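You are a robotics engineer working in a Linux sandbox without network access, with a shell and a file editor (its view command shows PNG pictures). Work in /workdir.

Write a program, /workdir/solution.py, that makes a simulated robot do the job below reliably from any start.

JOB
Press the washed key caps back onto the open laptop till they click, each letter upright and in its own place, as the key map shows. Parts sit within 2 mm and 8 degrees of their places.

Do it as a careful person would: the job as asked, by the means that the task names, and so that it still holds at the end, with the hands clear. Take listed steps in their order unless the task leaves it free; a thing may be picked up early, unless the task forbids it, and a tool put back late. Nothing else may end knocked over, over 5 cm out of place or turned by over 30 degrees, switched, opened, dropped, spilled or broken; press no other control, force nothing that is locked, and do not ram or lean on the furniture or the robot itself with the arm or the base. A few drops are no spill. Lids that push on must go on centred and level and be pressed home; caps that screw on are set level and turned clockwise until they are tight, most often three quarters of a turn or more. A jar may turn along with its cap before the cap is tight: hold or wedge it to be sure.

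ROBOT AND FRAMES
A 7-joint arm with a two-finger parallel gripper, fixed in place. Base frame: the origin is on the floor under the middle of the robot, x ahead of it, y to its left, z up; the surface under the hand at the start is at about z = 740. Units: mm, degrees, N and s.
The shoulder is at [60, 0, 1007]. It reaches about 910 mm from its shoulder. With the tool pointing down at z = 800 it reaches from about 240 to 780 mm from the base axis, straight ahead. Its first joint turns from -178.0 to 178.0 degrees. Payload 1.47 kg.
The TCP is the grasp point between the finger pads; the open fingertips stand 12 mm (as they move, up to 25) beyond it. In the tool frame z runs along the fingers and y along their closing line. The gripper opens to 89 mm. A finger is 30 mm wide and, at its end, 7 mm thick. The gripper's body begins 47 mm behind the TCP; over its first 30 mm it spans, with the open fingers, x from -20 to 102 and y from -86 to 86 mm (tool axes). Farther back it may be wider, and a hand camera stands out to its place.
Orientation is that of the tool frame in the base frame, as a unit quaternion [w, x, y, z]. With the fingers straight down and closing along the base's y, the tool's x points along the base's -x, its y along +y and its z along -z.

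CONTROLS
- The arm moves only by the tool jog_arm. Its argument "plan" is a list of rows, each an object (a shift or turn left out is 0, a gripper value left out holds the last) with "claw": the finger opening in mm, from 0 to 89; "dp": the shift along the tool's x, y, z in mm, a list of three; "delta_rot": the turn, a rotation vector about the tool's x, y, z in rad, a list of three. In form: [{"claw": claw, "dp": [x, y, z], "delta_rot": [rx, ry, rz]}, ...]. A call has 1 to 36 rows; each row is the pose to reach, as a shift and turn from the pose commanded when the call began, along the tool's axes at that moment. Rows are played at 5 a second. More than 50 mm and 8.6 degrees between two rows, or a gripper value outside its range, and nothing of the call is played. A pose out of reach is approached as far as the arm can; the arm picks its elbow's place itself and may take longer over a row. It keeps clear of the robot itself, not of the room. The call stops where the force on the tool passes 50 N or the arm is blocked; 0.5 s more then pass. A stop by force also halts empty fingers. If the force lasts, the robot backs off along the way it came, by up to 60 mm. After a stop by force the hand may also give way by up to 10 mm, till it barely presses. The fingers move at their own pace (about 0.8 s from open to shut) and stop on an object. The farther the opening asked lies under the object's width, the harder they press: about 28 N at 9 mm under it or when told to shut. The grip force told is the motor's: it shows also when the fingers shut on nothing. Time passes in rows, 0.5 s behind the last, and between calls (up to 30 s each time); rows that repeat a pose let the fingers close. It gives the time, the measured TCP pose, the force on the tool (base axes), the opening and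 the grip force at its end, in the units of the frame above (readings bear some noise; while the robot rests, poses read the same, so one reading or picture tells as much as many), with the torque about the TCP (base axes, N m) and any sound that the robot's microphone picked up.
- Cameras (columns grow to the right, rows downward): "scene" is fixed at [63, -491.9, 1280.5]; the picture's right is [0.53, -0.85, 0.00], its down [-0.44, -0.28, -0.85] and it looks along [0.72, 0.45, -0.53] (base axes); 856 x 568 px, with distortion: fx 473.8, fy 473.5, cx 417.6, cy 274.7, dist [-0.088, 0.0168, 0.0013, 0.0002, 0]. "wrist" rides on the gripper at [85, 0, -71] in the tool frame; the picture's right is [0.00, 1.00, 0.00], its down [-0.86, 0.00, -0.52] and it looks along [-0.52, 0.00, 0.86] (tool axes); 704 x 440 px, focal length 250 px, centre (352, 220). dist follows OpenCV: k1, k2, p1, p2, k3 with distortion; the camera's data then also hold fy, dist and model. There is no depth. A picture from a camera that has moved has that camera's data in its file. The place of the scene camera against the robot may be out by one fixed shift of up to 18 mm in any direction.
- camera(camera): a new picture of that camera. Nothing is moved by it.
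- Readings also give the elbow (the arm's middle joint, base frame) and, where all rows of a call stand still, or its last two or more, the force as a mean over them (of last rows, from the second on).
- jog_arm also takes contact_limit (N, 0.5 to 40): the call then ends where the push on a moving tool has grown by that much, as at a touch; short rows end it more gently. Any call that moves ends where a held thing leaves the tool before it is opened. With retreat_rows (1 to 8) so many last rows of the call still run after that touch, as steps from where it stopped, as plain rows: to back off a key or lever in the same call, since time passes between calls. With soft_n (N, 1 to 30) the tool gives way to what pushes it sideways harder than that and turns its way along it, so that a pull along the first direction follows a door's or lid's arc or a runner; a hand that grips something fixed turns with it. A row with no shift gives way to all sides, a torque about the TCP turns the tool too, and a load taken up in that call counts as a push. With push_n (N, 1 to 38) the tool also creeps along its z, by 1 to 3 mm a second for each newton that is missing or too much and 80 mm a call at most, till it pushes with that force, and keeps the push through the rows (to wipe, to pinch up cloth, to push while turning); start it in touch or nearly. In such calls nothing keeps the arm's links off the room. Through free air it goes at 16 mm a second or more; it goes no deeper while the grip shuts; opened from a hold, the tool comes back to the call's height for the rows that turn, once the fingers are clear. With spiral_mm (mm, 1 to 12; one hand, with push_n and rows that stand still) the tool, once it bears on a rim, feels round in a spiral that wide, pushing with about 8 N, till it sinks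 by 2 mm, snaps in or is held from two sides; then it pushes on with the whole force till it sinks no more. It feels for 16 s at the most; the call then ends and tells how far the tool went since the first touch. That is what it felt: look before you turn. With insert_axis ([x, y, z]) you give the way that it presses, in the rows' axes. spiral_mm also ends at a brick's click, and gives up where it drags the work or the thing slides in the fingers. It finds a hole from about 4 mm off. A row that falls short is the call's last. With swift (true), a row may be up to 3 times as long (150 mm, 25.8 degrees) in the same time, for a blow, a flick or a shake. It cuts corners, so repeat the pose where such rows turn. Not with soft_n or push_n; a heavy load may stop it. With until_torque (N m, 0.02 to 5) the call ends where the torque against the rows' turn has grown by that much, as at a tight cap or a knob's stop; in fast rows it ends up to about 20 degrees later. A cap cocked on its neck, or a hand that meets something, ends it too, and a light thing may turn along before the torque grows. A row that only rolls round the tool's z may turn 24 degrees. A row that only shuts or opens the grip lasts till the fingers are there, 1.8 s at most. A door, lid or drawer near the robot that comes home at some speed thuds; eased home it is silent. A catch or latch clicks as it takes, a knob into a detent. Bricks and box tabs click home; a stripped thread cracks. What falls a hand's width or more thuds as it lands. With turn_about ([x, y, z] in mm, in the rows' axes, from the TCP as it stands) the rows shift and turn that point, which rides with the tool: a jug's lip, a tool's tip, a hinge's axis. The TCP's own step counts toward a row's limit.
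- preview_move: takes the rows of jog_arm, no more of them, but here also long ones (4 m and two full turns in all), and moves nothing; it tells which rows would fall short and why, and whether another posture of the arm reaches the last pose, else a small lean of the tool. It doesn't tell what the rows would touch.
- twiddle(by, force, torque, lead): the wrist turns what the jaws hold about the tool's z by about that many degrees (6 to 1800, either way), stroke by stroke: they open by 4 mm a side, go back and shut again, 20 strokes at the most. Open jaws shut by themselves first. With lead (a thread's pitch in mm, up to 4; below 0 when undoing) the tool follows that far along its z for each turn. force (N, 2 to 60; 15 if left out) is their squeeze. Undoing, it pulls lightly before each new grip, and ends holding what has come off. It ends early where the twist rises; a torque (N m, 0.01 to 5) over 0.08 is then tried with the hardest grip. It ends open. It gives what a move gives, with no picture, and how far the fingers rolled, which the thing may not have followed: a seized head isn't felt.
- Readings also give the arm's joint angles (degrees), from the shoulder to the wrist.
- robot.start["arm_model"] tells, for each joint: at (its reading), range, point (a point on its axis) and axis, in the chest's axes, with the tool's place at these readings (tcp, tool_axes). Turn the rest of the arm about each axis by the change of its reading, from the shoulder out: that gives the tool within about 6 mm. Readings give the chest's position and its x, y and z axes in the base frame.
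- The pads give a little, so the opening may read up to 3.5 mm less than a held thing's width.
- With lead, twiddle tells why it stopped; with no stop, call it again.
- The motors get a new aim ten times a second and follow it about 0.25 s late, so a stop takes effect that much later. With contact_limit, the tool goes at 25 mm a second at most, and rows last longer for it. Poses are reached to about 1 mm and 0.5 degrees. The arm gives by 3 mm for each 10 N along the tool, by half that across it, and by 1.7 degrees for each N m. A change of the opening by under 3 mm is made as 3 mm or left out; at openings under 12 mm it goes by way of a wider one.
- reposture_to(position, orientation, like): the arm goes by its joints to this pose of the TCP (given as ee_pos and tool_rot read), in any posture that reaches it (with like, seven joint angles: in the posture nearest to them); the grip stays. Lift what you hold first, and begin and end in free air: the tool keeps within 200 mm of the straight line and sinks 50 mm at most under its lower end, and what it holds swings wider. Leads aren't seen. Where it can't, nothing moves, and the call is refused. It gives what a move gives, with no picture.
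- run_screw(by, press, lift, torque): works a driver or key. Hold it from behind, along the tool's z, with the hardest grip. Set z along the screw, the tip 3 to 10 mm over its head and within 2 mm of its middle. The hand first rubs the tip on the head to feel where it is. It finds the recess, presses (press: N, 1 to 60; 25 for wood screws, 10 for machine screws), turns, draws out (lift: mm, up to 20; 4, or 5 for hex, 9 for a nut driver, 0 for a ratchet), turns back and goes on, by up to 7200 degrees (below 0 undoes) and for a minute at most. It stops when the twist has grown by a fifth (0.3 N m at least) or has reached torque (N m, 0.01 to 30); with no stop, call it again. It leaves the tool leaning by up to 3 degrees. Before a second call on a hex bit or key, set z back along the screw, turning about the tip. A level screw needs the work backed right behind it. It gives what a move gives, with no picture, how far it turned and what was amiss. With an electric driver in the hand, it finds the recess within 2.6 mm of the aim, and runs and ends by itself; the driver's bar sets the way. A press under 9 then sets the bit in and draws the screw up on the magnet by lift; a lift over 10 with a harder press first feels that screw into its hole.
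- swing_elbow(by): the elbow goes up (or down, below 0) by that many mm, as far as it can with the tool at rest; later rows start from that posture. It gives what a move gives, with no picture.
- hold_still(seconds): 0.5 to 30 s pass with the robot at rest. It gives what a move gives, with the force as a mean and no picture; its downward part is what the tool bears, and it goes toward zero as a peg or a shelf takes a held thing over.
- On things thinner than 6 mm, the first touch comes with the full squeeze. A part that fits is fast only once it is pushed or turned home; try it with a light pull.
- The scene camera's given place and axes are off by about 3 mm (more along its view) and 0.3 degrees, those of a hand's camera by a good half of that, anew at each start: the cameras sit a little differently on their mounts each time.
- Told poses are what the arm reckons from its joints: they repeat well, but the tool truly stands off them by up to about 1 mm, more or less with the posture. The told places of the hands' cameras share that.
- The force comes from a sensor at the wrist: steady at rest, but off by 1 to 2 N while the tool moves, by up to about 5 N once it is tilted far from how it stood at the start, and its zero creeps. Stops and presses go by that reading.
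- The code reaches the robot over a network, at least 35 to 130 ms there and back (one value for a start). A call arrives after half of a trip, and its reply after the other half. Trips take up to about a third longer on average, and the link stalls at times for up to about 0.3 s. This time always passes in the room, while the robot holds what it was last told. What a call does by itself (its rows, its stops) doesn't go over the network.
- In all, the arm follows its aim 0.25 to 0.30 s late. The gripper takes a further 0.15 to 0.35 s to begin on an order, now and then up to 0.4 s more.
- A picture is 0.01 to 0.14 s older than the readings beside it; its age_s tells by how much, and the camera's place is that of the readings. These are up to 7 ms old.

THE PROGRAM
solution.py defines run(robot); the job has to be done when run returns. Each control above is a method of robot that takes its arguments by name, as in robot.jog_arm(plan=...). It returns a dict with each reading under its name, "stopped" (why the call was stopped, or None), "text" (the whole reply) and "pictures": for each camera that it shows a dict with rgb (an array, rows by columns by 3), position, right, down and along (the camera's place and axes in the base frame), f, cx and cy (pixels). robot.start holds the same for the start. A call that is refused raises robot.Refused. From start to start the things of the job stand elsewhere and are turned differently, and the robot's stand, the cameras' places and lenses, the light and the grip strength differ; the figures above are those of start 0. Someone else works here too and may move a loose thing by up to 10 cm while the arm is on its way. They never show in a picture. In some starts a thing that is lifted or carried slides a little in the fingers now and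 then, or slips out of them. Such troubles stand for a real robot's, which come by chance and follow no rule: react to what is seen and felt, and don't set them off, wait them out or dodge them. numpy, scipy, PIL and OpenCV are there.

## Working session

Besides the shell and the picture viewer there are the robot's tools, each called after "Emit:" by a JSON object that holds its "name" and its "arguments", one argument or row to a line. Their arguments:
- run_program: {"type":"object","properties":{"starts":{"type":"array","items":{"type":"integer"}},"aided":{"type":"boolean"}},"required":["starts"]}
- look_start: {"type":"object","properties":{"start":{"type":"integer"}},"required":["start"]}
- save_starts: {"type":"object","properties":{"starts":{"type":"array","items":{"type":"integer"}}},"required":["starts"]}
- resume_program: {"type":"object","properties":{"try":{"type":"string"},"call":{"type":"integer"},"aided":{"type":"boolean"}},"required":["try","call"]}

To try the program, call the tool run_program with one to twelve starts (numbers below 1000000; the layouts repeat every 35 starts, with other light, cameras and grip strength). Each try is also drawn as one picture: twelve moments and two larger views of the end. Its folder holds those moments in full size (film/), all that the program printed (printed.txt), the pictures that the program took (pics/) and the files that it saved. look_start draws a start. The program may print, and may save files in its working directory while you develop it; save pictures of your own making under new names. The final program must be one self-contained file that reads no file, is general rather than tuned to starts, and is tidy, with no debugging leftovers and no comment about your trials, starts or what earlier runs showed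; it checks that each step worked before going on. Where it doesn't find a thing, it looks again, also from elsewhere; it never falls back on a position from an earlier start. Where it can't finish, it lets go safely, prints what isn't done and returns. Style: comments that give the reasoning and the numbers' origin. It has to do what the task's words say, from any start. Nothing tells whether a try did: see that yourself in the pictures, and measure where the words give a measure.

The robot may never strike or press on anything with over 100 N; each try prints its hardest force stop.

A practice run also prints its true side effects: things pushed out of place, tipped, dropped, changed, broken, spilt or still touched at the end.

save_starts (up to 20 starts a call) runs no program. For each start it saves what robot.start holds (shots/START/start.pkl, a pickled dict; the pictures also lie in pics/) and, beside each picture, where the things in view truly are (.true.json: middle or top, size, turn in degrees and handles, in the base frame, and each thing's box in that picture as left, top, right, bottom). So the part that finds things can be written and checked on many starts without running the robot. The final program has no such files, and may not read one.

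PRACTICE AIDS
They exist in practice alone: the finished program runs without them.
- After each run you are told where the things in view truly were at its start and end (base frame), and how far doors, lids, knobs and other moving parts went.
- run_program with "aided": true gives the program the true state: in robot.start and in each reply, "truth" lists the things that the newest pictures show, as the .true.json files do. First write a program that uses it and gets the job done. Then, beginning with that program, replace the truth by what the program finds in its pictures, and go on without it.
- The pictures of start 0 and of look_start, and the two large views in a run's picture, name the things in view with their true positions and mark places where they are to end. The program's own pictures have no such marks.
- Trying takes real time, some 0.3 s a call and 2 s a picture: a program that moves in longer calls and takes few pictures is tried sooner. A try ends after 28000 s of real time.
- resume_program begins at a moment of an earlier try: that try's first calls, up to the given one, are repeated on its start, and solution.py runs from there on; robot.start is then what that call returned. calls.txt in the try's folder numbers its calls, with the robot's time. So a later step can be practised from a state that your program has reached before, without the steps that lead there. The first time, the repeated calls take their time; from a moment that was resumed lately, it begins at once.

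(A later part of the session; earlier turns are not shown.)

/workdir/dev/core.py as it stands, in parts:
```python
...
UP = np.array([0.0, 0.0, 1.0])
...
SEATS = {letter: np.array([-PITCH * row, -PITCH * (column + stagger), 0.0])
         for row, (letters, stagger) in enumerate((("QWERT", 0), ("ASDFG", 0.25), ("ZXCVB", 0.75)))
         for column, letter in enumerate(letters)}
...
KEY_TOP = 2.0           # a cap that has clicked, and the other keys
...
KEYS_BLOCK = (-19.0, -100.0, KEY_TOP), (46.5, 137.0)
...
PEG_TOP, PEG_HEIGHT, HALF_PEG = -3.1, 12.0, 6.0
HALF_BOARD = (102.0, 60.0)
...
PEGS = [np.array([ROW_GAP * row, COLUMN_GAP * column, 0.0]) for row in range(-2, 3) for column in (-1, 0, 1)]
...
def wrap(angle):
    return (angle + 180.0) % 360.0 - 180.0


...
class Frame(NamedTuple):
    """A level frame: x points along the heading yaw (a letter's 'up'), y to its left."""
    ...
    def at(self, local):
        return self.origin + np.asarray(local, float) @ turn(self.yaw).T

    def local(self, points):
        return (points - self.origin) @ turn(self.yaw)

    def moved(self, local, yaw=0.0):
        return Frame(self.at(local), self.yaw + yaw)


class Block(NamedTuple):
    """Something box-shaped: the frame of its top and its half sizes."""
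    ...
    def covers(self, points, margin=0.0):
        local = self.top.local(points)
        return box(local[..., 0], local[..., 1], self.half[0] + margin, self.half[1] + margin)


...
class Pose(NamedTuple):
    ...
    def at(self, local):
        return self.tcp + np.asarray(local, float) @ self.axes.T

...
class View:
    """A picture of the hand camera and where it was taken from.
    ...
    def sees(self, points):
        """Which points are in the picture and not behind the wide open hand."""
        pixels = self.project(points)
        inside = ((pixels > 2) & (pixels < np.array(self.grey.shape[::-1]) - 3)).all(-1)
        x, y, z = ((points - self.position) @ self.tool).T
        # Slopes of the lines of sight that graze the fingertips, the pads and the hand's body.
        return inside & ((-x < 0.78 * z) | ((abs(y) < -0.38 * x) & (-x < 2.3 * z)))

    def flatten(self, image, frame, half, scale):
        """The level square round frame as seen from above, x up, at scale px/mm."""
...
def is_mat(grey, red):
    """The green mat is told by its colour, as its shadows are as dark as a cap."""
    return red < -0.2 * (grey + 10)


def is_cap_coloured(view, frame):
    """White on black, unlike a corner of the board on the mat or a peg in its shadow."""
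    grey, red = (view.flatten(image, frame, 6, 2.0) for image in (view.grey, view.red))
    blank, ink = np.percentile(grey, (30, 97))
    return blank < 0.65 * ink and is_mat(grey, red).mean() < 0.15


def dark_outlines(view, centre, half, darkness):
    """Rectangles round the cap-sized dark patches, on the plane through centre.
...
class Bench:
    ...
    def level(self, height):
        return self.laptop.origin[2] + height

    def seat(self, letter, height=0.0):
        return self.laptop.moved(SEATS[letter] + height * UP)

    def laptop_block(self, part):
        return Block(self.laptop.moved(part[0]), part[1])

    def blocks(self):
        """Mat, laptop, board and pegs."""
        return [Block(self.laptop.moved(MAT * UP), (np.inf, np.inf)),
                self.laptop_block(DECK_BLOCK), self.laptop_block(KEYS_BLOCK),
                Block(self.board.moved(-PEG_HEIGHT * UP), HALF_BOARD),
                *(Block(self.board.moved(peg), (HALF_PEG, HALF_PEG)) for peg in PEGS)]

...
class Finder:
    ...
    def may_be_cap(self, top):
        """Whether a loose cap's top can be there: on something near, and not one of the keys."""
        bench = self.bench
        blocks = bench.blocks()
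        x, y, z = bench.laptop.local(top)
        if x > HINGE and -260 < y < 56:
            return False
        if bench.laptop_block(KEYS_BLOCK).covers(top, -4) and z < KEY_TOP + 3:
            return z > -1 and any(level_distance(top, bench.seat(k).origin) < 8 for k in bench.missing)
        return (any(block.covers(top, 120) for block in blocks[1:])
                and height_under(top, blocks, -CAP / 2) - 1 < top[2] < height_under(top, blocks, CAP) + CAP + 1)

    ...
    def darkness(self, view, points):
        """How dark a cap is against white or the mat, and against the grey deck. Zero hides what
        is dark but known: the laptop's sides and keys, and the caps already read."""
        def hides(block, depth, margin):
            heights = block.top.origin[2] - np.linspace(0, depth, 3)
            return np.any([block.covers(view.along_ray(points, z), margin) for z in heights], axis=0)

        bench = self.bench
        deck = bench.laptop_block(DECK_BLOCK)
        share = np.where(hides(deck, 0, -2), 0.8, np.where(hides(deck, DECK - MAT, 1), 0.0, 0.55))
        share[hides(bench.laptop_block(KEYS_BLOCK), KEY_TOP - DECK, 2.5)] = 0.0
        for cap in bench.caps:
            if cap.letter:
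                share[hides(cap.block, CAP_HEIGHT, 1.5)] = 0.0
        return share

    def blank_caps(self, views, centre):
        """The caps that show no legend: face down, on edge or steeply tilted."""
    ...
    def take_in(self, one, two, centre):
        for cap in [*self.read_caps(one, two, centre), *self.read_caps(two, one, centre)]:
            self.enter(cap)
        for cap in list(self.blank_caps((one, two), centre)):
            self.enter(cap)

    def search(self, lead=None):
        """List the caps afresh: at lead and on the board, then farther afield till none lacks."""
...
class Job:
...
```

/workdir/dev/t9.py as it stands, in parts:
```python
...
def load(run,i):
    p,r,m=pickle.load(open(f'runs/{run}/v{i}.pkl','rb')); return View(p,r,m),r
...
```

```bash
cd /workdir; for r in 19 11 13 9; do echo == $r; awk '/SURVEY/{f=1} f&&/^look/{printf "%s ", $2}' runs/014_start$r/log.txt; echo; done; python3 - <<'E'
import pickle
p,r,m=pickle.load(open('runs/014_start19/v29.pkl','rb'))
for t in r['truth']: print(t)
print(r.keys())
E
grep -n "STATIONS" dev/core_v2.py; grep -n "def survey" -A28 dev/core_v2.py
```

```text
== 19
25 26 27 28 29 30 31 32 33 34 35 36 37 38 
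== 11
26 27 28 29 30 31 32 33 34 35 36 37 38 39 
== 13
30 31 32 33 34 35 36 37 38 39 40 41 42 43 
== 9
28 29 30 31 32 33 34 35 36 37 38 39 40 41 
{'name': 'key cap', 'centre': [624.0, -9.0, 743.0], 'size': [16.0, 16.0, 6.0], 'yaw': 134.0, 'tilt': 180, 'foot_top_z': [740.0, 746.0]}
{'name': 'key cap', 'centre': [587.0, 41.0, 749.0], 'size': [16.0, 16.0, 6.0], 'yaw': -90.0, 'tilt': 0, 'foot_top_z': [746.0, 752.0]}
{'name': 'key cap', 'centre': [623.0, -8.0, 749.0], 'size': [16.0, 16.0, 6.0], 'yaw': -86.0, 'tilt': 0, 'foot_top_z': [746.0, 752.0]}
{'name': 'key cap', 'centre': [613.0, -22.0, 759.0], 'size': [16.0, 16.0, 6.0], 'yaw': -27.0, 'tilt': 17, 'foot_top_z': [754.0, 764.0]}
{'name': 'key cap', 'centre': [609.0, 13.0, 750.0], 'size': [16.0, 16.0, 6.0], 'yaw': -99.0, 'tilt': 9, 'foot_top_z': [746.0, 755.0]}
{'name': 'key cap', 'centre': [723.0, 88.0, 749.0], 'size': [16.0, 16.0, 6.0], 'yaw': -59.0, 'tilt': 0, 'foot_top_z': [746.0, 752.0]}
{'name': 'key cap', 'centre': [656.0, 3.0, 747.0], 'size': [16.0, 16.0, 6.0], 'yaw': -81.0, 'tilt': 27, 'foot_top_z': [740.0, 753.0]}
{'name': 'key cap', 'centre': [614.0, -12.0, 751.0], 'size': [16.0, 16.0, 6.0], 'yaw': -76.0, 'tilt': 58, 'foot_top_z': [740.0, 762.0]}
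{'name': 'key cap', 'centre': [638.0, -7.0, 749.0], 'size': [16.0, 16.0, 6.0], 'yaw': -66.0, 'tilt': 112, 'foot_top_z': [740.0, 757.0]}
{'name': 'key cap', 'centre': [640.0, 19.0, 749.0], 'size': [16.0, 16.0, 6.0], 'yaw': -78.0, 'tilt': 0, 'foot_top_z': [746.0, 752.0]}
{'name': 'key cap', 'centre': [595.0, -11.0, 743.0], 'size': [16.0, 16.0, 6.0], 'yaw': 138.0, 'tilt': 180, 'foot_top_z': [740.0, 746.0]}
{'name': 'key cap', 'centre': [615.0, 2.0, 753.0], 'size': [16.0, 16.0, 6.0], 'yaw': -155.0, 'tilt': 110, 'foot_top_z': [744.0, 763.0]}
{'name': 'key cap', 'centre': [580.0, -12.0, 749.0], 'size': [16.0, 16.0, 6.0], 'yaw': -33.0, 'tilt': 59, 'foot_top_z': [740.0, 757.0]}
{'name': 'key cap', 'centre': [630.0, -32.0, 761.0], 'size': [16.0, 16.0, 6.0], 'yaw': -177.0, 'tilt': 37, 'foot_top_z': [754.0, 769.0]}
{'name': 'key cap', 'centre': [739.0, 36.0, 757.0], 'size': [16.0, 16.0, 6.0], 'yaw': -86.0, 'tilt': 0, 'foot_top_z': [754.0, 760.0]}
{'name': 'white drying board', 'centre': [657.0, 69.0, 749.0], 'size': [120.0, 204.0, 18.0], 'yaw': -86.0, 'tilt': 0, 'foot_top_z': [740.0, 758.0]}
dict_keys(['stopped', 'text', 'clock', 'ee_pos', 'tool_rot', 'wrist_force', 'mean force', 'moment', 'width', 'gripper_force', 'joint angles', 'elbow', 'chest position', 'chest axes', 'truth'])
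27:STATIONS = [(-60, 140), (-60, 220), (110, 220), (110, 140), (-170, 180), (-60, 40), (-30, -50)]
639:        for station in STATIONS:
612:    def survey(self, station):
613-        """Read the caps round a point and measure them from two places."""
614-        arm, point = self.arm, self.laptop.at([*station, PEG_TOP])
615-        one = self.look_down_on(point, (90, 270), 160.0)
616-        arm.move(arm.pose.shifted(-55 * turn("z", self.laptop.yaw)[:, 0]))
617-        two = arm.look()
618-        found = {}
619-        for first, second in ((one, two), (two, one)):
620-            for spot in glyph_spots(first, point, 110):
621-                score, letter, frame = read_cap(first, spot)
622-                if score < 0.88 or letter in self.done or score < found.get(letter, (0,))[0]:
623-                    continue
624-                again, other = max((match_letter(second, letter, frame._replace(origin=first.along_ray(frame.origin, z)), 2)
625-                                    for z in point[2] + np.arange(-18, 14, 4)), key=lambda fit: fit[0])
626-                top, miss = triangulate([first, second], [frame.origin, other.origin])
627-                DBG("  read", letter, round(score, 3), round(again, 3), round(miss, 2), self.laptop.local(top).round(1), self.may_be_cap(top))
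628-                if again > 0.85 and miss < 1.0 and self.may_be_cap(top):
629-                    if abs(top[2] - point[2]) < 2.0:
630-                        top = (frame.origin + second.along_ray(other.origin, point[2])) / 2
631-                    found[letter] = score, Frame(top, frame.yaw)
632-        for letter, (score, frame) in found.items():
633-            if score > self.caps.get(letter, (0,))[0]:
634-                DBG("cap", letter, round(score, 3), frame.origin.round(1), round(wrap(frame.yaw), 1))
635-                self.caps[letter] = score, frame
636-
637-    def search(self):
638-        self.caps.clear()
639-        for station in STATIONS:
640-            self.survey(station)
```

```bash
cd /workdir; cat > dev/t12.py <<'E'
import sys; sys.path.insert(0,'dev')
import pickle,numpy as np,cv2,re,time,types
import core
from core import *
core.DBG=lambda *a: None
def load(run,i):
    p,r,m=pickle.load(open(f'runs/{run}/v{i}.pkl','rb')); v=View(p,r,m); v.rgb=p['rgb']; return v,r,m
def setup(run,i):
    n=int(run.split('start')[1])
    start=pickle.load(open(f'shots/{n%35}/start.pkl','rb'))
    job=Job(types.SimpleNamespace(start=start))
    lap,mount=pickle.load(open(f'runs/{run}/state.pkl','rb'))
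    job.arm.mount=mount; job.bench.laptop=Frame(*lap)
    v,r,m=load(run,i)
    b=[t for t in r['truth'] if 'board' in t['name']][0]
    job.bench.board=Frame(np.r_[b['centre'][:2],job.bench.level(PEG_TOP)],b['yaw']+90)
    return job,r['truth']
ST=[(-60, 140), (-60, 220), (110, 220), (110, 140), (-170, 180), (-60, 40), (-30, -50)]
FIRST={19:25,11:26,13:30,9:28}
if __name__=='__main__':
  for n in map(int,sys.argv[1:]):
    run=f'014_start{n}'; i0=FIRST[n]
    job,truth=setup(run,i0); bench=job.bench
    alltruth={}
    t0=time.time()
    for k,st in enumerate(ST):
        one,r,_=load(run,i0+2*k); two,r2,_=load(run,i0+2*k+1)
        for t in r['truth']+r2['truth']:
            if 'cap' in t['name']: alltruth[tuple(t['centre'])]=t
        job.finder.take_in(one,two,bench.laptop.at([*st,PEG_TOP]))
    print('==',n,time.time()-t0, 'board',bench.board)
    used=set()
    for t in alltruth.values():
        c=np.array(t['centre']); 
        near=[(np.linalg.norm(cap.middle-c-[0,0,1]),j) for j,cap in enumerate(bench.caps)]
        d,j=min(near)
        s=f"true {bench.laptop.local(c).round()} tilt {t['tilt']:3} yaw {t['yaw']:6}"
        if d<8:
            used.add(j); cap=bench.caps[j]
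            s+=f"  -> '{cap.letter}' {cap.score:.2f} err {(cap.middle-c).round(1)} yaw {wrap(cap.top.yaw):.0f} size {np.round(cap.size,1)}"
        print(s)
    for j,cap in enumerate(bench.caps):
        if j not in used: print('FALSE',cap.letter,round(cap.score,2),bench.laptop.local(cap.top.origin).round(1),np.round(cap.size,1))
E
python3 dev/t12.py 19 11 13 9
```

```text
== 19 49.0734965801239 board Frame(origin=array([657.        ,  69.        , 758.30347723]), yaw=4.0)
true [ -8.  66. -18.] tilt 180 yaw  134.0
true [-45. 116. -12.] tilt   0 yaw  -90.0  -> 'W' 0.96 err [0.1 1.3 0.9] yaw -2 size [16. 16.]
true [ -9.  67. -12.] tilt   0 yaw  -86.0
true [-19.  53.  -2.] tilt  17 yaw  -27.0  -> 'R' 0.96 err [-1.5 -0.8  2.2] yaw 61 size [16. 16.]
true [-23.  88. -11.] tilt   9 yaw  -99.0  -> 'T' 0.98 err [-1.9  1.   3. ] yaw -10 size [16. 16.]
true [ 91. 163. -12.] tilt   0 yaw  -59.0  -> 'A' 0.97 err [-0.   0.2  1.2] yaw 31 size [16. 16.]
true [ 24.  78. -14.] tilt  27 yaw  -81.0  -> '' 0.40 err [-0.1  1.5  1. ] yaw 13 size [21.1 16.6]
true [-18.  63. -10.] tilt  58 yaw  -76.0
true [  6.  68. -12.] tilt 112 yaw  -66.0
true [  8.  94. -12.] tilt   0 yaw  -78.0  -> 'G' 0.96 err [-0.2  0.5  1.3] yaw 12 size [16. 16.]
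true [-37.  64. -18.] tilt 180 yaw  138.0
true [-17.  77.  -8.] tilt 110 yaw -155.0
true [-52.  63. -12.] tilt  59 yaw  -33.0
true [-2. 43. -0.] tilt  37 yaw -177.0  -> 'V' 0.92 err [-1.6  2.7  2.7] yaw -69 size [16. 16.]
true [107. 111.  -4.] tilt   0 yaw  -86.0  -> 'B' 0.98 err [-0.6  0.7  0.3] yaw 4 size [16. 16.]
FALSE F 0.85 [  0.  -66.4   5.4] [16. 16.]
== 11 51.2908079624176 board Frame(origin=array([675.        ,  49.        , 758.49318989]), yaw=-20.0)
true [  9. 111. -19.] tilt   0 yaw -103.0  -> '' 0.38 err [ 5.  -0.6  2. ] yaw 67 size [20.5  9.8]
true [-27. 144. -13.] tilt 180 yaw  158.0
true [  4. 118. -13.] tilt   0 yaw -111.0  -> 'E' 0.97 err [-0.6  0.6  1.9] yaw -22 size [16. 16.]
true [-38.  98. -19.] tilt 180 yaw  156.0  -> '' 0.46 err [ 0.2 -0.2  1.4] yaw 66 size [18.5 18.3]
true [ 80. 159.  -5.] tilt  15 yaw -111.0  -> 'T' 0.96 err [-0.7 -0.5  0.5] yaw -22 size [16. 16.]
true [-39. 120. -14.] tilt  90 yaw  120.0  -> '' 0.48 err [ 0.9 -0.6  1.3] yaw 27 size [ 8.8 18.2]
true [ 96. 169.  -8.] tilt  90 yaw  161.0  -> '' 0.48 err [-1.1 -0.9  2.9] yaw 72 size [ 9.9 17.9]
true [-12.  84. -19.] tilt   0 yaw -106.0  -> 'D' 0.91 err [ 0.8  0.8 -0.2] yaw -15 size [16. 16.]
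true [ 15.  70. -19.] tilt   0 yaw  -48.0
true [ 33.  79. -19.] tilt 180 yaw  132.0
true [-45. 165.  -5.] tilt   0 yaw -107.0  -> 'Z' 0.98 err [-0.7  0.5  0.5] yaw -17 size [16. 16.]
true [ 95. 138. -13.] tilt 180 yaw  -65.0  -> '' 0.45 err [-0.5 -0.   0.5] yaw 27 size [17.9 18.1]
true [ -2. 223. -13.] tilt 180 yaw  -43.0  -> '' 0.44 err [4.6 0.7 0.5] yaw 45 size [26.4 21.5]
true [  6.  78. -15.] tilt 152 yaw  151.0
true [-12.  99. -15.] tilt 158 yaw   51.0
FALSE W 0.86 [ 5.4 33.4  2.1] [16. 16.]
FALSE B 0.92 [-41.6 -74.8   0. ] [16. 16.]
== 13 46.565683126449585 board Frame(origin=array([506.        , -63.        , 758.29424362]), yaw=9.0)
true [-92. 115. -12.] tilt 180 yaw  -89.0  -> '' 0.44 err [-0.5 -5.   0.9] yaw 90 size [ 7.9 17.4]
true [-131.  110.  -12.] tilt 180 yaw -100.0  -> '' 0.42 err [-1.9  1.1  4.6] yaw 90 size [19.  23.7]
true [-95. 120.  -2.] tilt  32 yaw  -81.0  -> 'E' 0.98 err [ 1.7  0.7 -1.3] yaw 11 size [16. 16.]
true [-17.  50.  -4.] tilt   0 yaw  -34.0  -> 'R' 0.97 err [-0.5  0.4  0.8] yaw 58 size [16. 16.]
true [-31. 149. -12.] tilt   0 yaw  -90.0  -> 'T' 0.99 err [0.1 0.1 0.9] yaw -0 size [16. 16.]
true [  3. 190. -12.] tilt 180 yaw  101.0  -> '' 0.39 err [ 2.9 -2.5  3.5] yaw 90 size [27.5 18.6]
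true [-41. 205.  -4.] tilt   0 yaw  -82.0  -> 'S' 0.98 err [-0.2 -0.2  0.3] yaw 11 size [16. 16.]
true [-110.  117.   -4.] tilt   0 yaw  -81.0  -> 'D' 0.99 err [0.6 0.6 0.3] yaw 7 size [16. 16.]
true [-57.  83. -18.] tilt   0 yaw  -23.0  -> 'F' 0.97 err [0.6 0.1 1.9] yaw 67 size [16. 16.]
true [-69.  90. -15.] tilt 154 yaw   67.0  -> '' 0.46 err [-2.6  2.1  3.4] yaw 67 size [24.3 17.4]
true [-105.   61.  -18.] tilt   0 yaw  -88.0  -> 'Z' 0.98 err [-0.5 -0.1  1.5] yaw 3 size [16. 16.]
true [ -1. 153. -12.] tilt   0 yaw -168.0  -> 'X' 0.98 err [-0.2  0.4  1.4] yaw -77 size [16. 16.]
true [-150.  165.  -12.] tilt   0 yaw    2.0  -> 'C' 0.98 err [ 0.5 -0.4  1.8] yaw 91 size [16. 16.]
true [-69. 125.  -4.] tilt   0 yaw -172.0  -> 'V' 0.99 err [-0.6 -0.2  0.3] yaw -83 size [16. 16.]
true [-12.  38.   4.] tilt  17 yaw  -91.0  -> 'B' 0.97 err [-0.1  0.8 -0.1] yaw 2 size [16. 16.]
FALSE  0.41 [-103.3  129.8   -6.1] [18.8  4.8]
FALSE W 0.88 [ 5.7 33.3  2.1] [16. 16.]
== 9 49.74921894073486 board Frame(origin=array([615.        , 107.        , 758.29109336]), yaw=-6.0)
true [ -1. 170.  -8.] tilt 149 yaw   84.0  -> '' 0.44 err [ 1.3  0.4 -1. ] yaw 85 size [17.4 20.4]
true [-36. 147. -12.] tilt   0 yaw  -94.0  -> 'W' 0.97 err [0.4 0.3 0.5] yaw -6 size [16. 16.]
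true [ -7. 188.  -4.] tilt   0 yaw  -96.0  -> 'E' 0.97 err [0.1 0.2 0.3] yaw -6 size [16. 16.]
true [-44.  77. -18.] tilt 180 yaw -170.0  -> '' 0.47 err [0.1 0.3 3.2] yaw 8 size [18.9 18.4]
true [ 56. 178. -12.] tilt   0 yaw  -94.0  -> 'T' 0.97 err [-0.  -0.1  0.9] yaw -4 size [16. 16.]
true [116. 211.  -4.] tilt   0 yaw  -99.0  -> 'A' 0.98 err [0.1 0.  0.3] yaw -10 size [16. 16.]
true [ 76. 215.  -4.] tilt   0 yaw  -94.0  -> 'S' 0.97 err [0.3 0.1 0.3] yaw -3 size [16. 16.]
true [-20.  89. -18.] tilt   0 yaw -108.0  -> 'B' 0.97 err [0.2 1.5 7. ] yaw -2 size [16. 16.]
true [ 14.  92. -18.] tilt   0 yaw  -34.0  -> 'F' 0.95 err [ 0.4 -0.2  0.5] yaw 57 size [16. 16.]
true [ 25. 110. -18.] tilt   0 yaw -158.0  -> 'G' 0.95 err [-1.2 -0.1  1.7] yaw -67 size [16. 16.]
true [-47.  96. -18.] tilt   0 yaw  -92.0  -> 'Z' 0.96 err [ 0.1 -0.  -0. ] yaw 0 size [16. 16.]
true [ 91. 169. -12.] tilt 180 yaw   19.0  -> '' 0.48 err [-0.1 -0.2  2.5] yaw 18 size [17.  16.8]
true [-30. 216. -12.] tilt   0 yaw   55.0  -> 'C' 0.97 err [-0.2  0.5  0.7] yaw 145 size [16. 16.]
true [ 52. 141. -12.] tilt 180 yaw   -7.0  -> '' 0.44 err [0.6 0.6 3.4] yaw 84 size [16.8 18.3]
true [-19.  90. -12.] tilt   0 yaw  -92.0  -> 'B' 0.97 err [-0.8  0.5  1. ] yaw -2 size [16. 16.]
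```

```bash
cd /workdir; cat > dev/t13.py <<'E'
import sys; sys.path.insert(0,'dev')
from t12 import *
ims=[]
for n,pts in ((19,[(0,-66.4,5.4)]),(11,[(5.4,33.4,2.1),(-41.6,-74.8,0)]),(13,[(5.7,33.3,2.1)])):
    run=f'014_start{n}'; i0=FIRST[n]
    job,truth=setup(run,i0); bench=job.bench
    for p in pts:
        row=[]
        for i in (10,11,12,13):
            v,r,_=load(run,i0+i)
            row.append(v.flatten(v.rgb,bench.laptop.moved(p),25,6.0)[...,::-1])
        ims.append(np.hstack(row))
cv2.imwrite('out/show.png',np.vstack(ims))
E
python3 dev/t13.py
```

```text
(no output)
```

View /workdir/out/show.png

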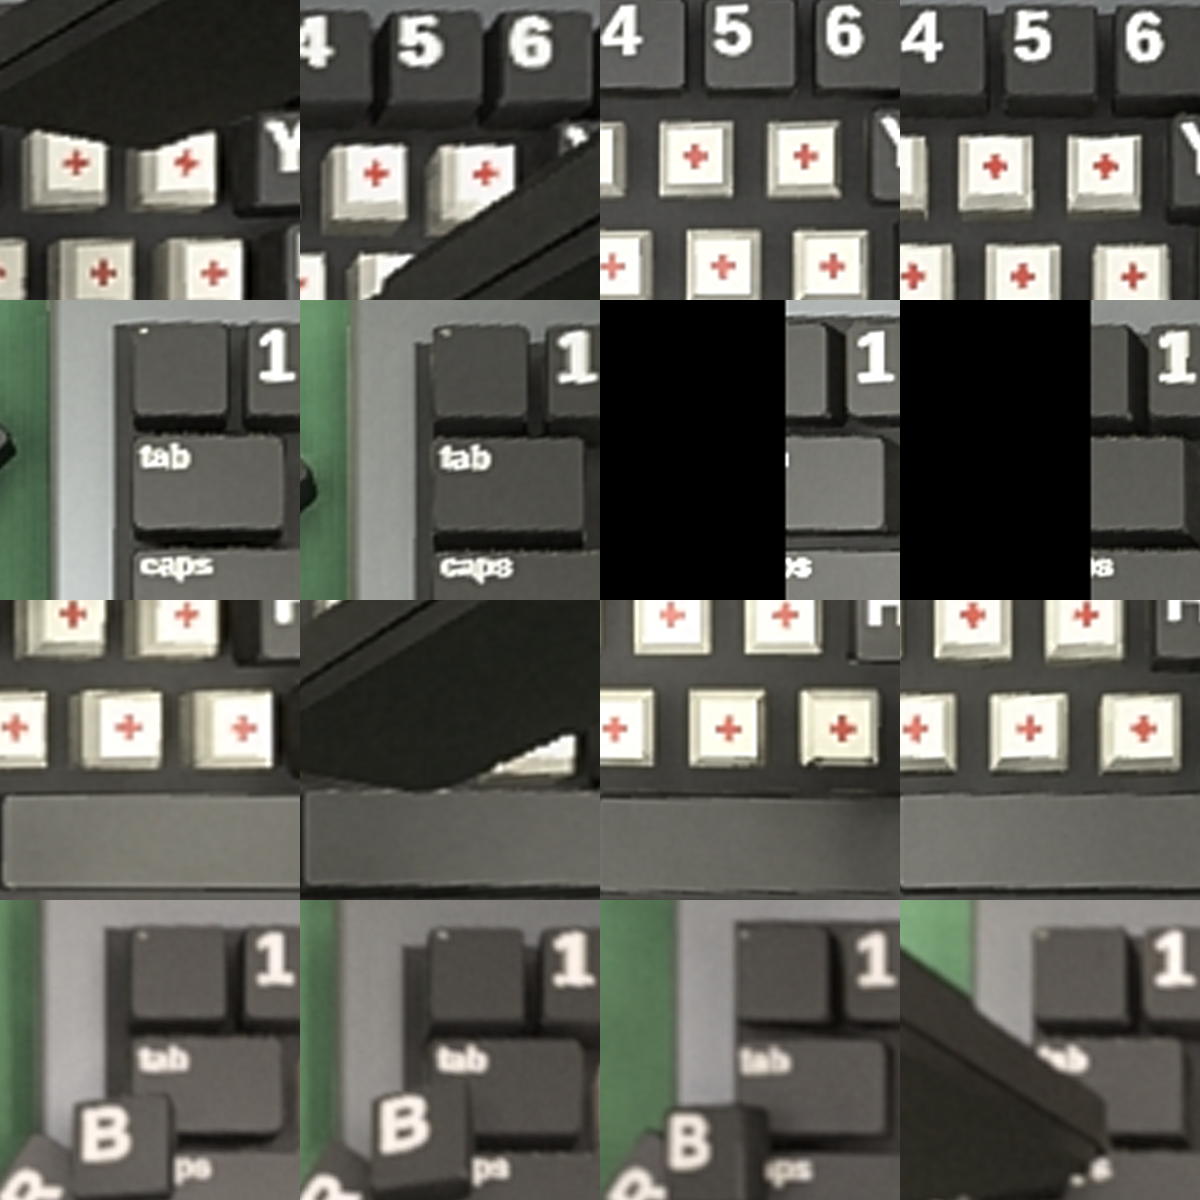

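```bash
cd /workdir; cat > dev/t14.py <<'E'
import sys; sys.path.insert(0,'dev')
from t12 import *
n=int(sys.argv[1]); ids=list(map(int,sys.argv[2:]))
run=f'014_start{n}'; i0=FIRST[n]
job,truth=setup(run,i0); bench=job.bench
ims=[]
for k in ids:
    one,r,_=load(run,i0+2*k); two,r2,_=load(run,i0+2*k+1)
    c=bench.laptop.at([*ST[k],PEG_TOP])
    job.finder.take_in(one,two,c)
    row=[]
    for v in (one,two):
        f=Frame(c,0.0); im=v.flatten(v.rgb,f,110,3.0)[...,::-1].copy()
        for fr,size in dark_outlines(v,c,110,functools.partial(job.finder.darkness,v)):
            pts=f.local(fr.at([(a*size[0]/2,b*size[1]/2,0) for a,b in((1,1),(1,-1),(-1,-1),(-1,1))]))
            cv2.polylines(im,[np.int32(np.c_[330-pts[:,1]*3,330-pts[:,0]*3])],True,(0,0,255))
        row.append(im)
    ims.append(np.hstack(row))
cv2.imwrite('out/show.png',np.vstack(ims))
E
python3 dev/t14.py 11 0 5
```

```text
(no output)
```

View /workdir/out/show.png

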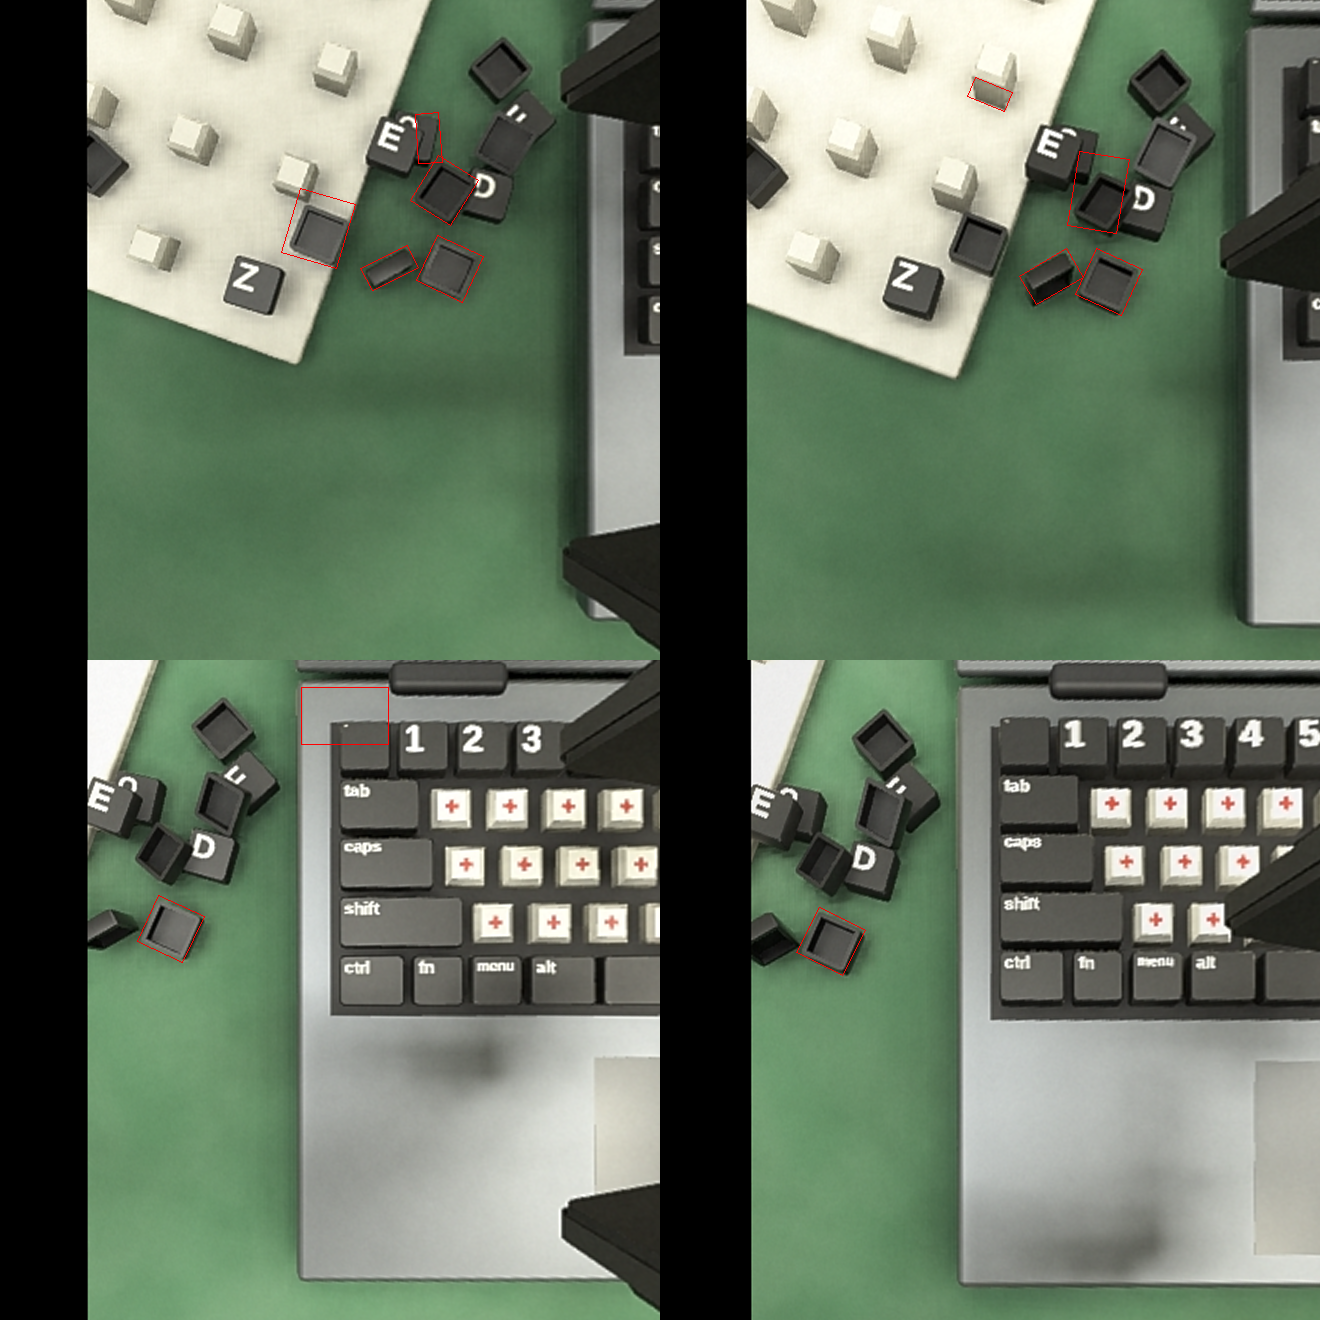

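```bash
cd /workdir; python3 - <<'E'
s=open('dev/core.py').read()
s=s.replace('''    """White on black, unlike a corner of the board on the mat or a peg in its shadow."""
    grey, red = (view.flatten(image, frame, 6, 2.0) for image in (view.grey, view.red))
    blank, ink = np.percentile(grey, (30, 97))
    return blank < 0.65 * ink and is_mat(grey, red).mean() < 0.15''','''    """White on black, unlike a corner of the board on the mat, a peg in its shadow or a bare seat."""
    grey, red = (view.flatten(image, frame, 6, 2.0) for image in (view.grey, view.red))
    blank, ink = np.percentile(grey, (30, 97))
    return blank < 0.65 * ink and is_mat(grey, red).mean() < 0.15 and red.max() < 0.2 * ink''')
s=s.replace("if bench.laptop_block(KEYS_BLOCK).covers(top, -4) and z < KEY_TOP + 3:","if bench.laptop_block(KEYS_BLOCK).covers(top, 2) and z < KEY_TOP + 3:")
s=s.replace('''        """How dark a cap is against white or the mat, and against the grey deck. Zero hides what
        is dark but known: the laptop's sides and keys, and the caps already read."""''','''        """How dark a cap is against white or the mat, the grey deck and a peg's shaded side. Zero
        hides what is dark but known: the laptop's sides and keys, and the caps already read."""''')
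s=s.replace('''        share[hides(bench.laptop_block(KEYS_BLOCK)''','''        for peg in bench.pegs():
            share[hides(peg, PEG_HEIGHT, 1)] = 0.4
        share[hides(bench.laptop_block(KEYS_BLOCK)''')
s=s.replace('''    def blocks(self):
        """Mat, laptop, board and pegs."""''','''    def pegs(self):
        return [Block(self.board.moved(peg), (HALF_PEG, HALF_PEG)) for peg in PEGS]

    def blocks(self):
        """Mat, laptop, board and pegs."""''')
s=s.replace('''                Block(self.board.moved(-PEG_HEIGHT * UP), HALF_BOARD),
                *(Block(self.board.moved(peg), (HALF_PEG, HALF_PEG)) for peg in PEGS)]''','''                Block(self.board.moved(-PEG_HEIGHT * UP), HALF_BOARD), *self.pegs()]''')
open('dev/core.py','w').write(s)
E
cat > dev/t15.py <<'E'
import sys; sys.path.insert(0,'dev')
from t12 import *
import glob
# redness of true caps and of seats, over many cameras
for n in range(0,35):
    pass
for run in sorted(glob.glob('runs/01[23]_start*')):
    run=run[5:]
    log=open(f'runs/{run}/log.txt').read()
    m=re.search(r'Frame\(origin=array\(\[([^\]]*)\]\), yaw=np.float64\(([^)]*)\)\)\n(elbow[^\n]*\n)?look 5',log)
    if not m: print(run,'?'); continue
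    lap=Frame(np.array(list(map(float,m[1].split(',')))),float(m[2]))
    v,r,_=load(run,5)
    out=[]
    for t in r['truth']:
        if 'cap' in t['name']:
            f=Frame(np.array(t['centre'])+[0,0,3],t['yaw'])
            if not v.sees(f.origin): continue
            grey, red = (v.flatten(image, f, 6, 2.0) for image in (v.grey, v.red))
            blank, ink = np.percentile(grey, (30, 97)); out.append((red.max()/ink,blank/ink,blank))
    v,r,_=load(run,3); o2=[]
    for k in SEATS:
        f=lap.moved(SEATS[k]+[-3.6,-3.6,0])
        grey, red = (v.flatten(image, f, 6, 2.0) for image in (v.grey, v.red))
        blank, ink = np.percentile(grey, (30, 97)); o2.append(red.max()/ink)
    print(run,np.max(out,0).round(2),round(min(o2),2))
E
python3 dev/t15.py
```

```text
012_start21 [1.00e-02 3.60e-01 9.64e+01] 0.14
012_start6 [3.000e-02 4.200e-01 9.895e+01] 0.3
012_start7 [2.000e-02 3.700e-01 8.369e+01] 0.25
012_start8 [5.000e-02 3.800e-01 8.987e+01] 0.2
013_start10 [3.0000e-02 4.1000e-01 1.0862e+02] 0.18
013_start11 [2.000e-02 4.300e-01 1.155e+02] 0.22
013_start12 [1.0000e-02 4.4000e-01 1.1751e+02] 0.32
013_start13 [5.0000e-02 4.5000e-01 1.1488e+02] 0.27
013_start14 [2.0000e-02 4.3000e-01 1.0925e+02] 0.21
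013_start15 [  0.     0.48 127.63] 0.14
013_start16 [3.0000e-02 4.3000e-01 1.1182e+02] 0.24
013_start17 [2.0000e-02 4.6000e-01 1.0642e+02] 0.27
013_start18 [3.000e-02 4.200e-01 1.091e+02] 0.24
013_start19 [2.0000e-02 4.1000e-01 1.0633e+02] 0.28
013_start20 [3.0000e-02 4.8000e-01 1.1925e+02] 0.16
013_start9 [3.0000e-02 4.7000e-01 1.2551e+02] 0.13
```

```bash
cd /workdir; sed -i 's/red.max() < 0.2 \* ink/red.max() < 0.09 * ink/' dev/core.py; cat > dev/t16.py <<'E'
import sys; sys.path.insert(0,'dev')
from t12 import *
import glob
def setup2(run):
    log=open(f'runs/{run}/log.txt').read()
    m=re.search(r'Frame\(origin=array\(\[([^\]]*)\]\), yaw=np.float64\(([^)]*)\)\)\n(elbow[^\n]*\n)?look 5',log)
    lap=Frame(np.array(list(map(float,m[1].split(',')))),float(m[2]))
    n=int(run.split('start')[1])
    start=pickle.load(open(f'shots/{n%35}/start.pkl','rb'))
    job=Job(types.SimpleNamespace(start=start)); job.bench.laptop=lap
    v,r,mount=load(run,5); job.arm.mount=mount
    b=[t for t in r['truth'] if 'board' in t['name']][0]
    job.bench.board=Frame(np.r_[b['centre'][:2],job.bench.level(PEG_TOP)],b['yaw']+90)
    return job
if __name__=='__main__':
  for run in sorted(glob.glob('runs/01[23]_start*')):
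    run=run[5:]; job=setup2(run); bench=job.bench
    one,r,_=load(run,5); two,r2,_=load(run,6)
    c=bench.laptop.at([*ST[0],PEG_TOP])
    caps=list(job.finder.blank_caps((one,two),c))
    tr=[np.array(t['centre']) for t in r['truth'] if 'cap' in t['name']]
    vis=[t for t in tr if one.sees(t+np.array([(a,b,0) for a in(-13,13) for b in(-13,13)])).all() and two.sees(t+np.array([(a,b,0) for a in(-13,13) for b in(-13,13)])).all() and abs(t-c)[:2].max()<95]
    hit=[min([np.linalg.norm((cap.middle-t)[:2]) for cap in caps]+[99]) for t in vis]
    false=[bench.laptop.local(cap.middle).round() for cap in caps if min(np.linalg.norm(cap.middle-t) for t in tr)>8]
    print(run,len(vis),np.round(hit,1),'false',false,'size',np.round(np.mean([sorted(c.size) for c in caps],0),1) if caps else None)
E
python3 dev/t16.py
```

```text
012_start21 2 [3.9 0.3] false [] size [17.9 19.5]
012_start6 12 [ 0.9  3.4 82.5 83.1 99.  79.3  3.1 42.8 40.  99.  42.1 99. ] false [] size [15.3 19.6]
012_start7 2 [0.8 0.5] false [] size [16.9 18.2]
012_start8 4 [0.6 0.3 4.8 1.3] false [array([-48., 177.,   3.])] size [17.6 20. ]
013_start10 3 [39.6  0.5  2.5] false [] size [14.  17.9]
013_start11 5 [35.8  6.4 33.3 48.3  2.2] false [array([ -0., 185.,   3.])] size [18.1 20.6]
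013_start12 13 [54.6  0.9 39.8  1.6 37.   1.2 39.7 55.3 40.6  0.3  0.8 41.4  0.8] false [] size [17.7 20.2]
013_start13 11 [ 0.2  1.  38.3 42.1 39.8 55.4  0.3 38.5  1.2 38.4  1.6] false [] size [17.4 18.7]
013_start14 6 [ 0.5  1.2 38.5  1.  38.9  0.8] false [] size [16.7 18.1]
013_start15 9 [ 0.3 54.  37.5  1.5  3.9  2.1 38.5 38.3 77.1] false [array([-139.,  146.,  -12.]), array([-84., 169.,   3.])] size [16.7 19.5]
013_start16 10 [ 2.8  1.   2.   1.   1.1 39.4  0.3 39.3  1.5 38.4] false [] size [18.2 20.2]
013_start17 9 [ 0.6  0.7 38.   0.3 37.8  1.5  0.4 36.6  0.6] false [] size [17.1 19. ]
013_start18 7 [55.  38.2  0.1  0.2 40.4 40.3  1.9] false [] size [18.  21.8]
013_start19 9 [40.1 38.5 37.5  0.8  1.9  1.7  0.9 76.6  0.4] false [] size [17.7 20.5]
013_start20 7 [ 0.4  0.4  2.3 38.6  0.7 38.4 38.9] false [] size [16.9 17.8]
013_start9 6 [ 0.2  0.5 38.6  1.4 38.1  0.2] false [] size [17.  18.5]
```

```bash
cd /workdir; cat > dev/t17.py <<'E'
import sys; sys.path.insert(0,'dev')
from t16 import *
ims=[]
for run in sys.argv[1:]:
    job=setup2(run); bench=job.bench
    one,r,_=load(run,5); two,r2,_=load(run,6)
    c=bench.laptop.at([*ST[0],PEG_TOP])
    row=[]
    for v in (one,two):
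        f=Frame(c,0.0); im=v.flatten(v.rgb,f,110,3.0)[...,::-1].copy()
        for fr,size in dark_outlines(v,c,110,functools.partial(job.finder.darkness,v)):
            pts=f.local(fr.at([(a*size[0]/2,b*size[1]/2,0) for a,b in((1,1),(1,-1),(-1,-1),(-1,1))]))
            cv2.polylines(im,[np.int32(np.c_[330-pts[:,1]*3,330-pts[:,0]*3])],True,(0,0,255))
        row.append(im)
    ims.append(np.hstack(row))
cv2.imwrite('out/show.png',np.vstack(ims))
E
python3 dev/t17.py 012_start6 013_start15
```

```text
(no output)
```

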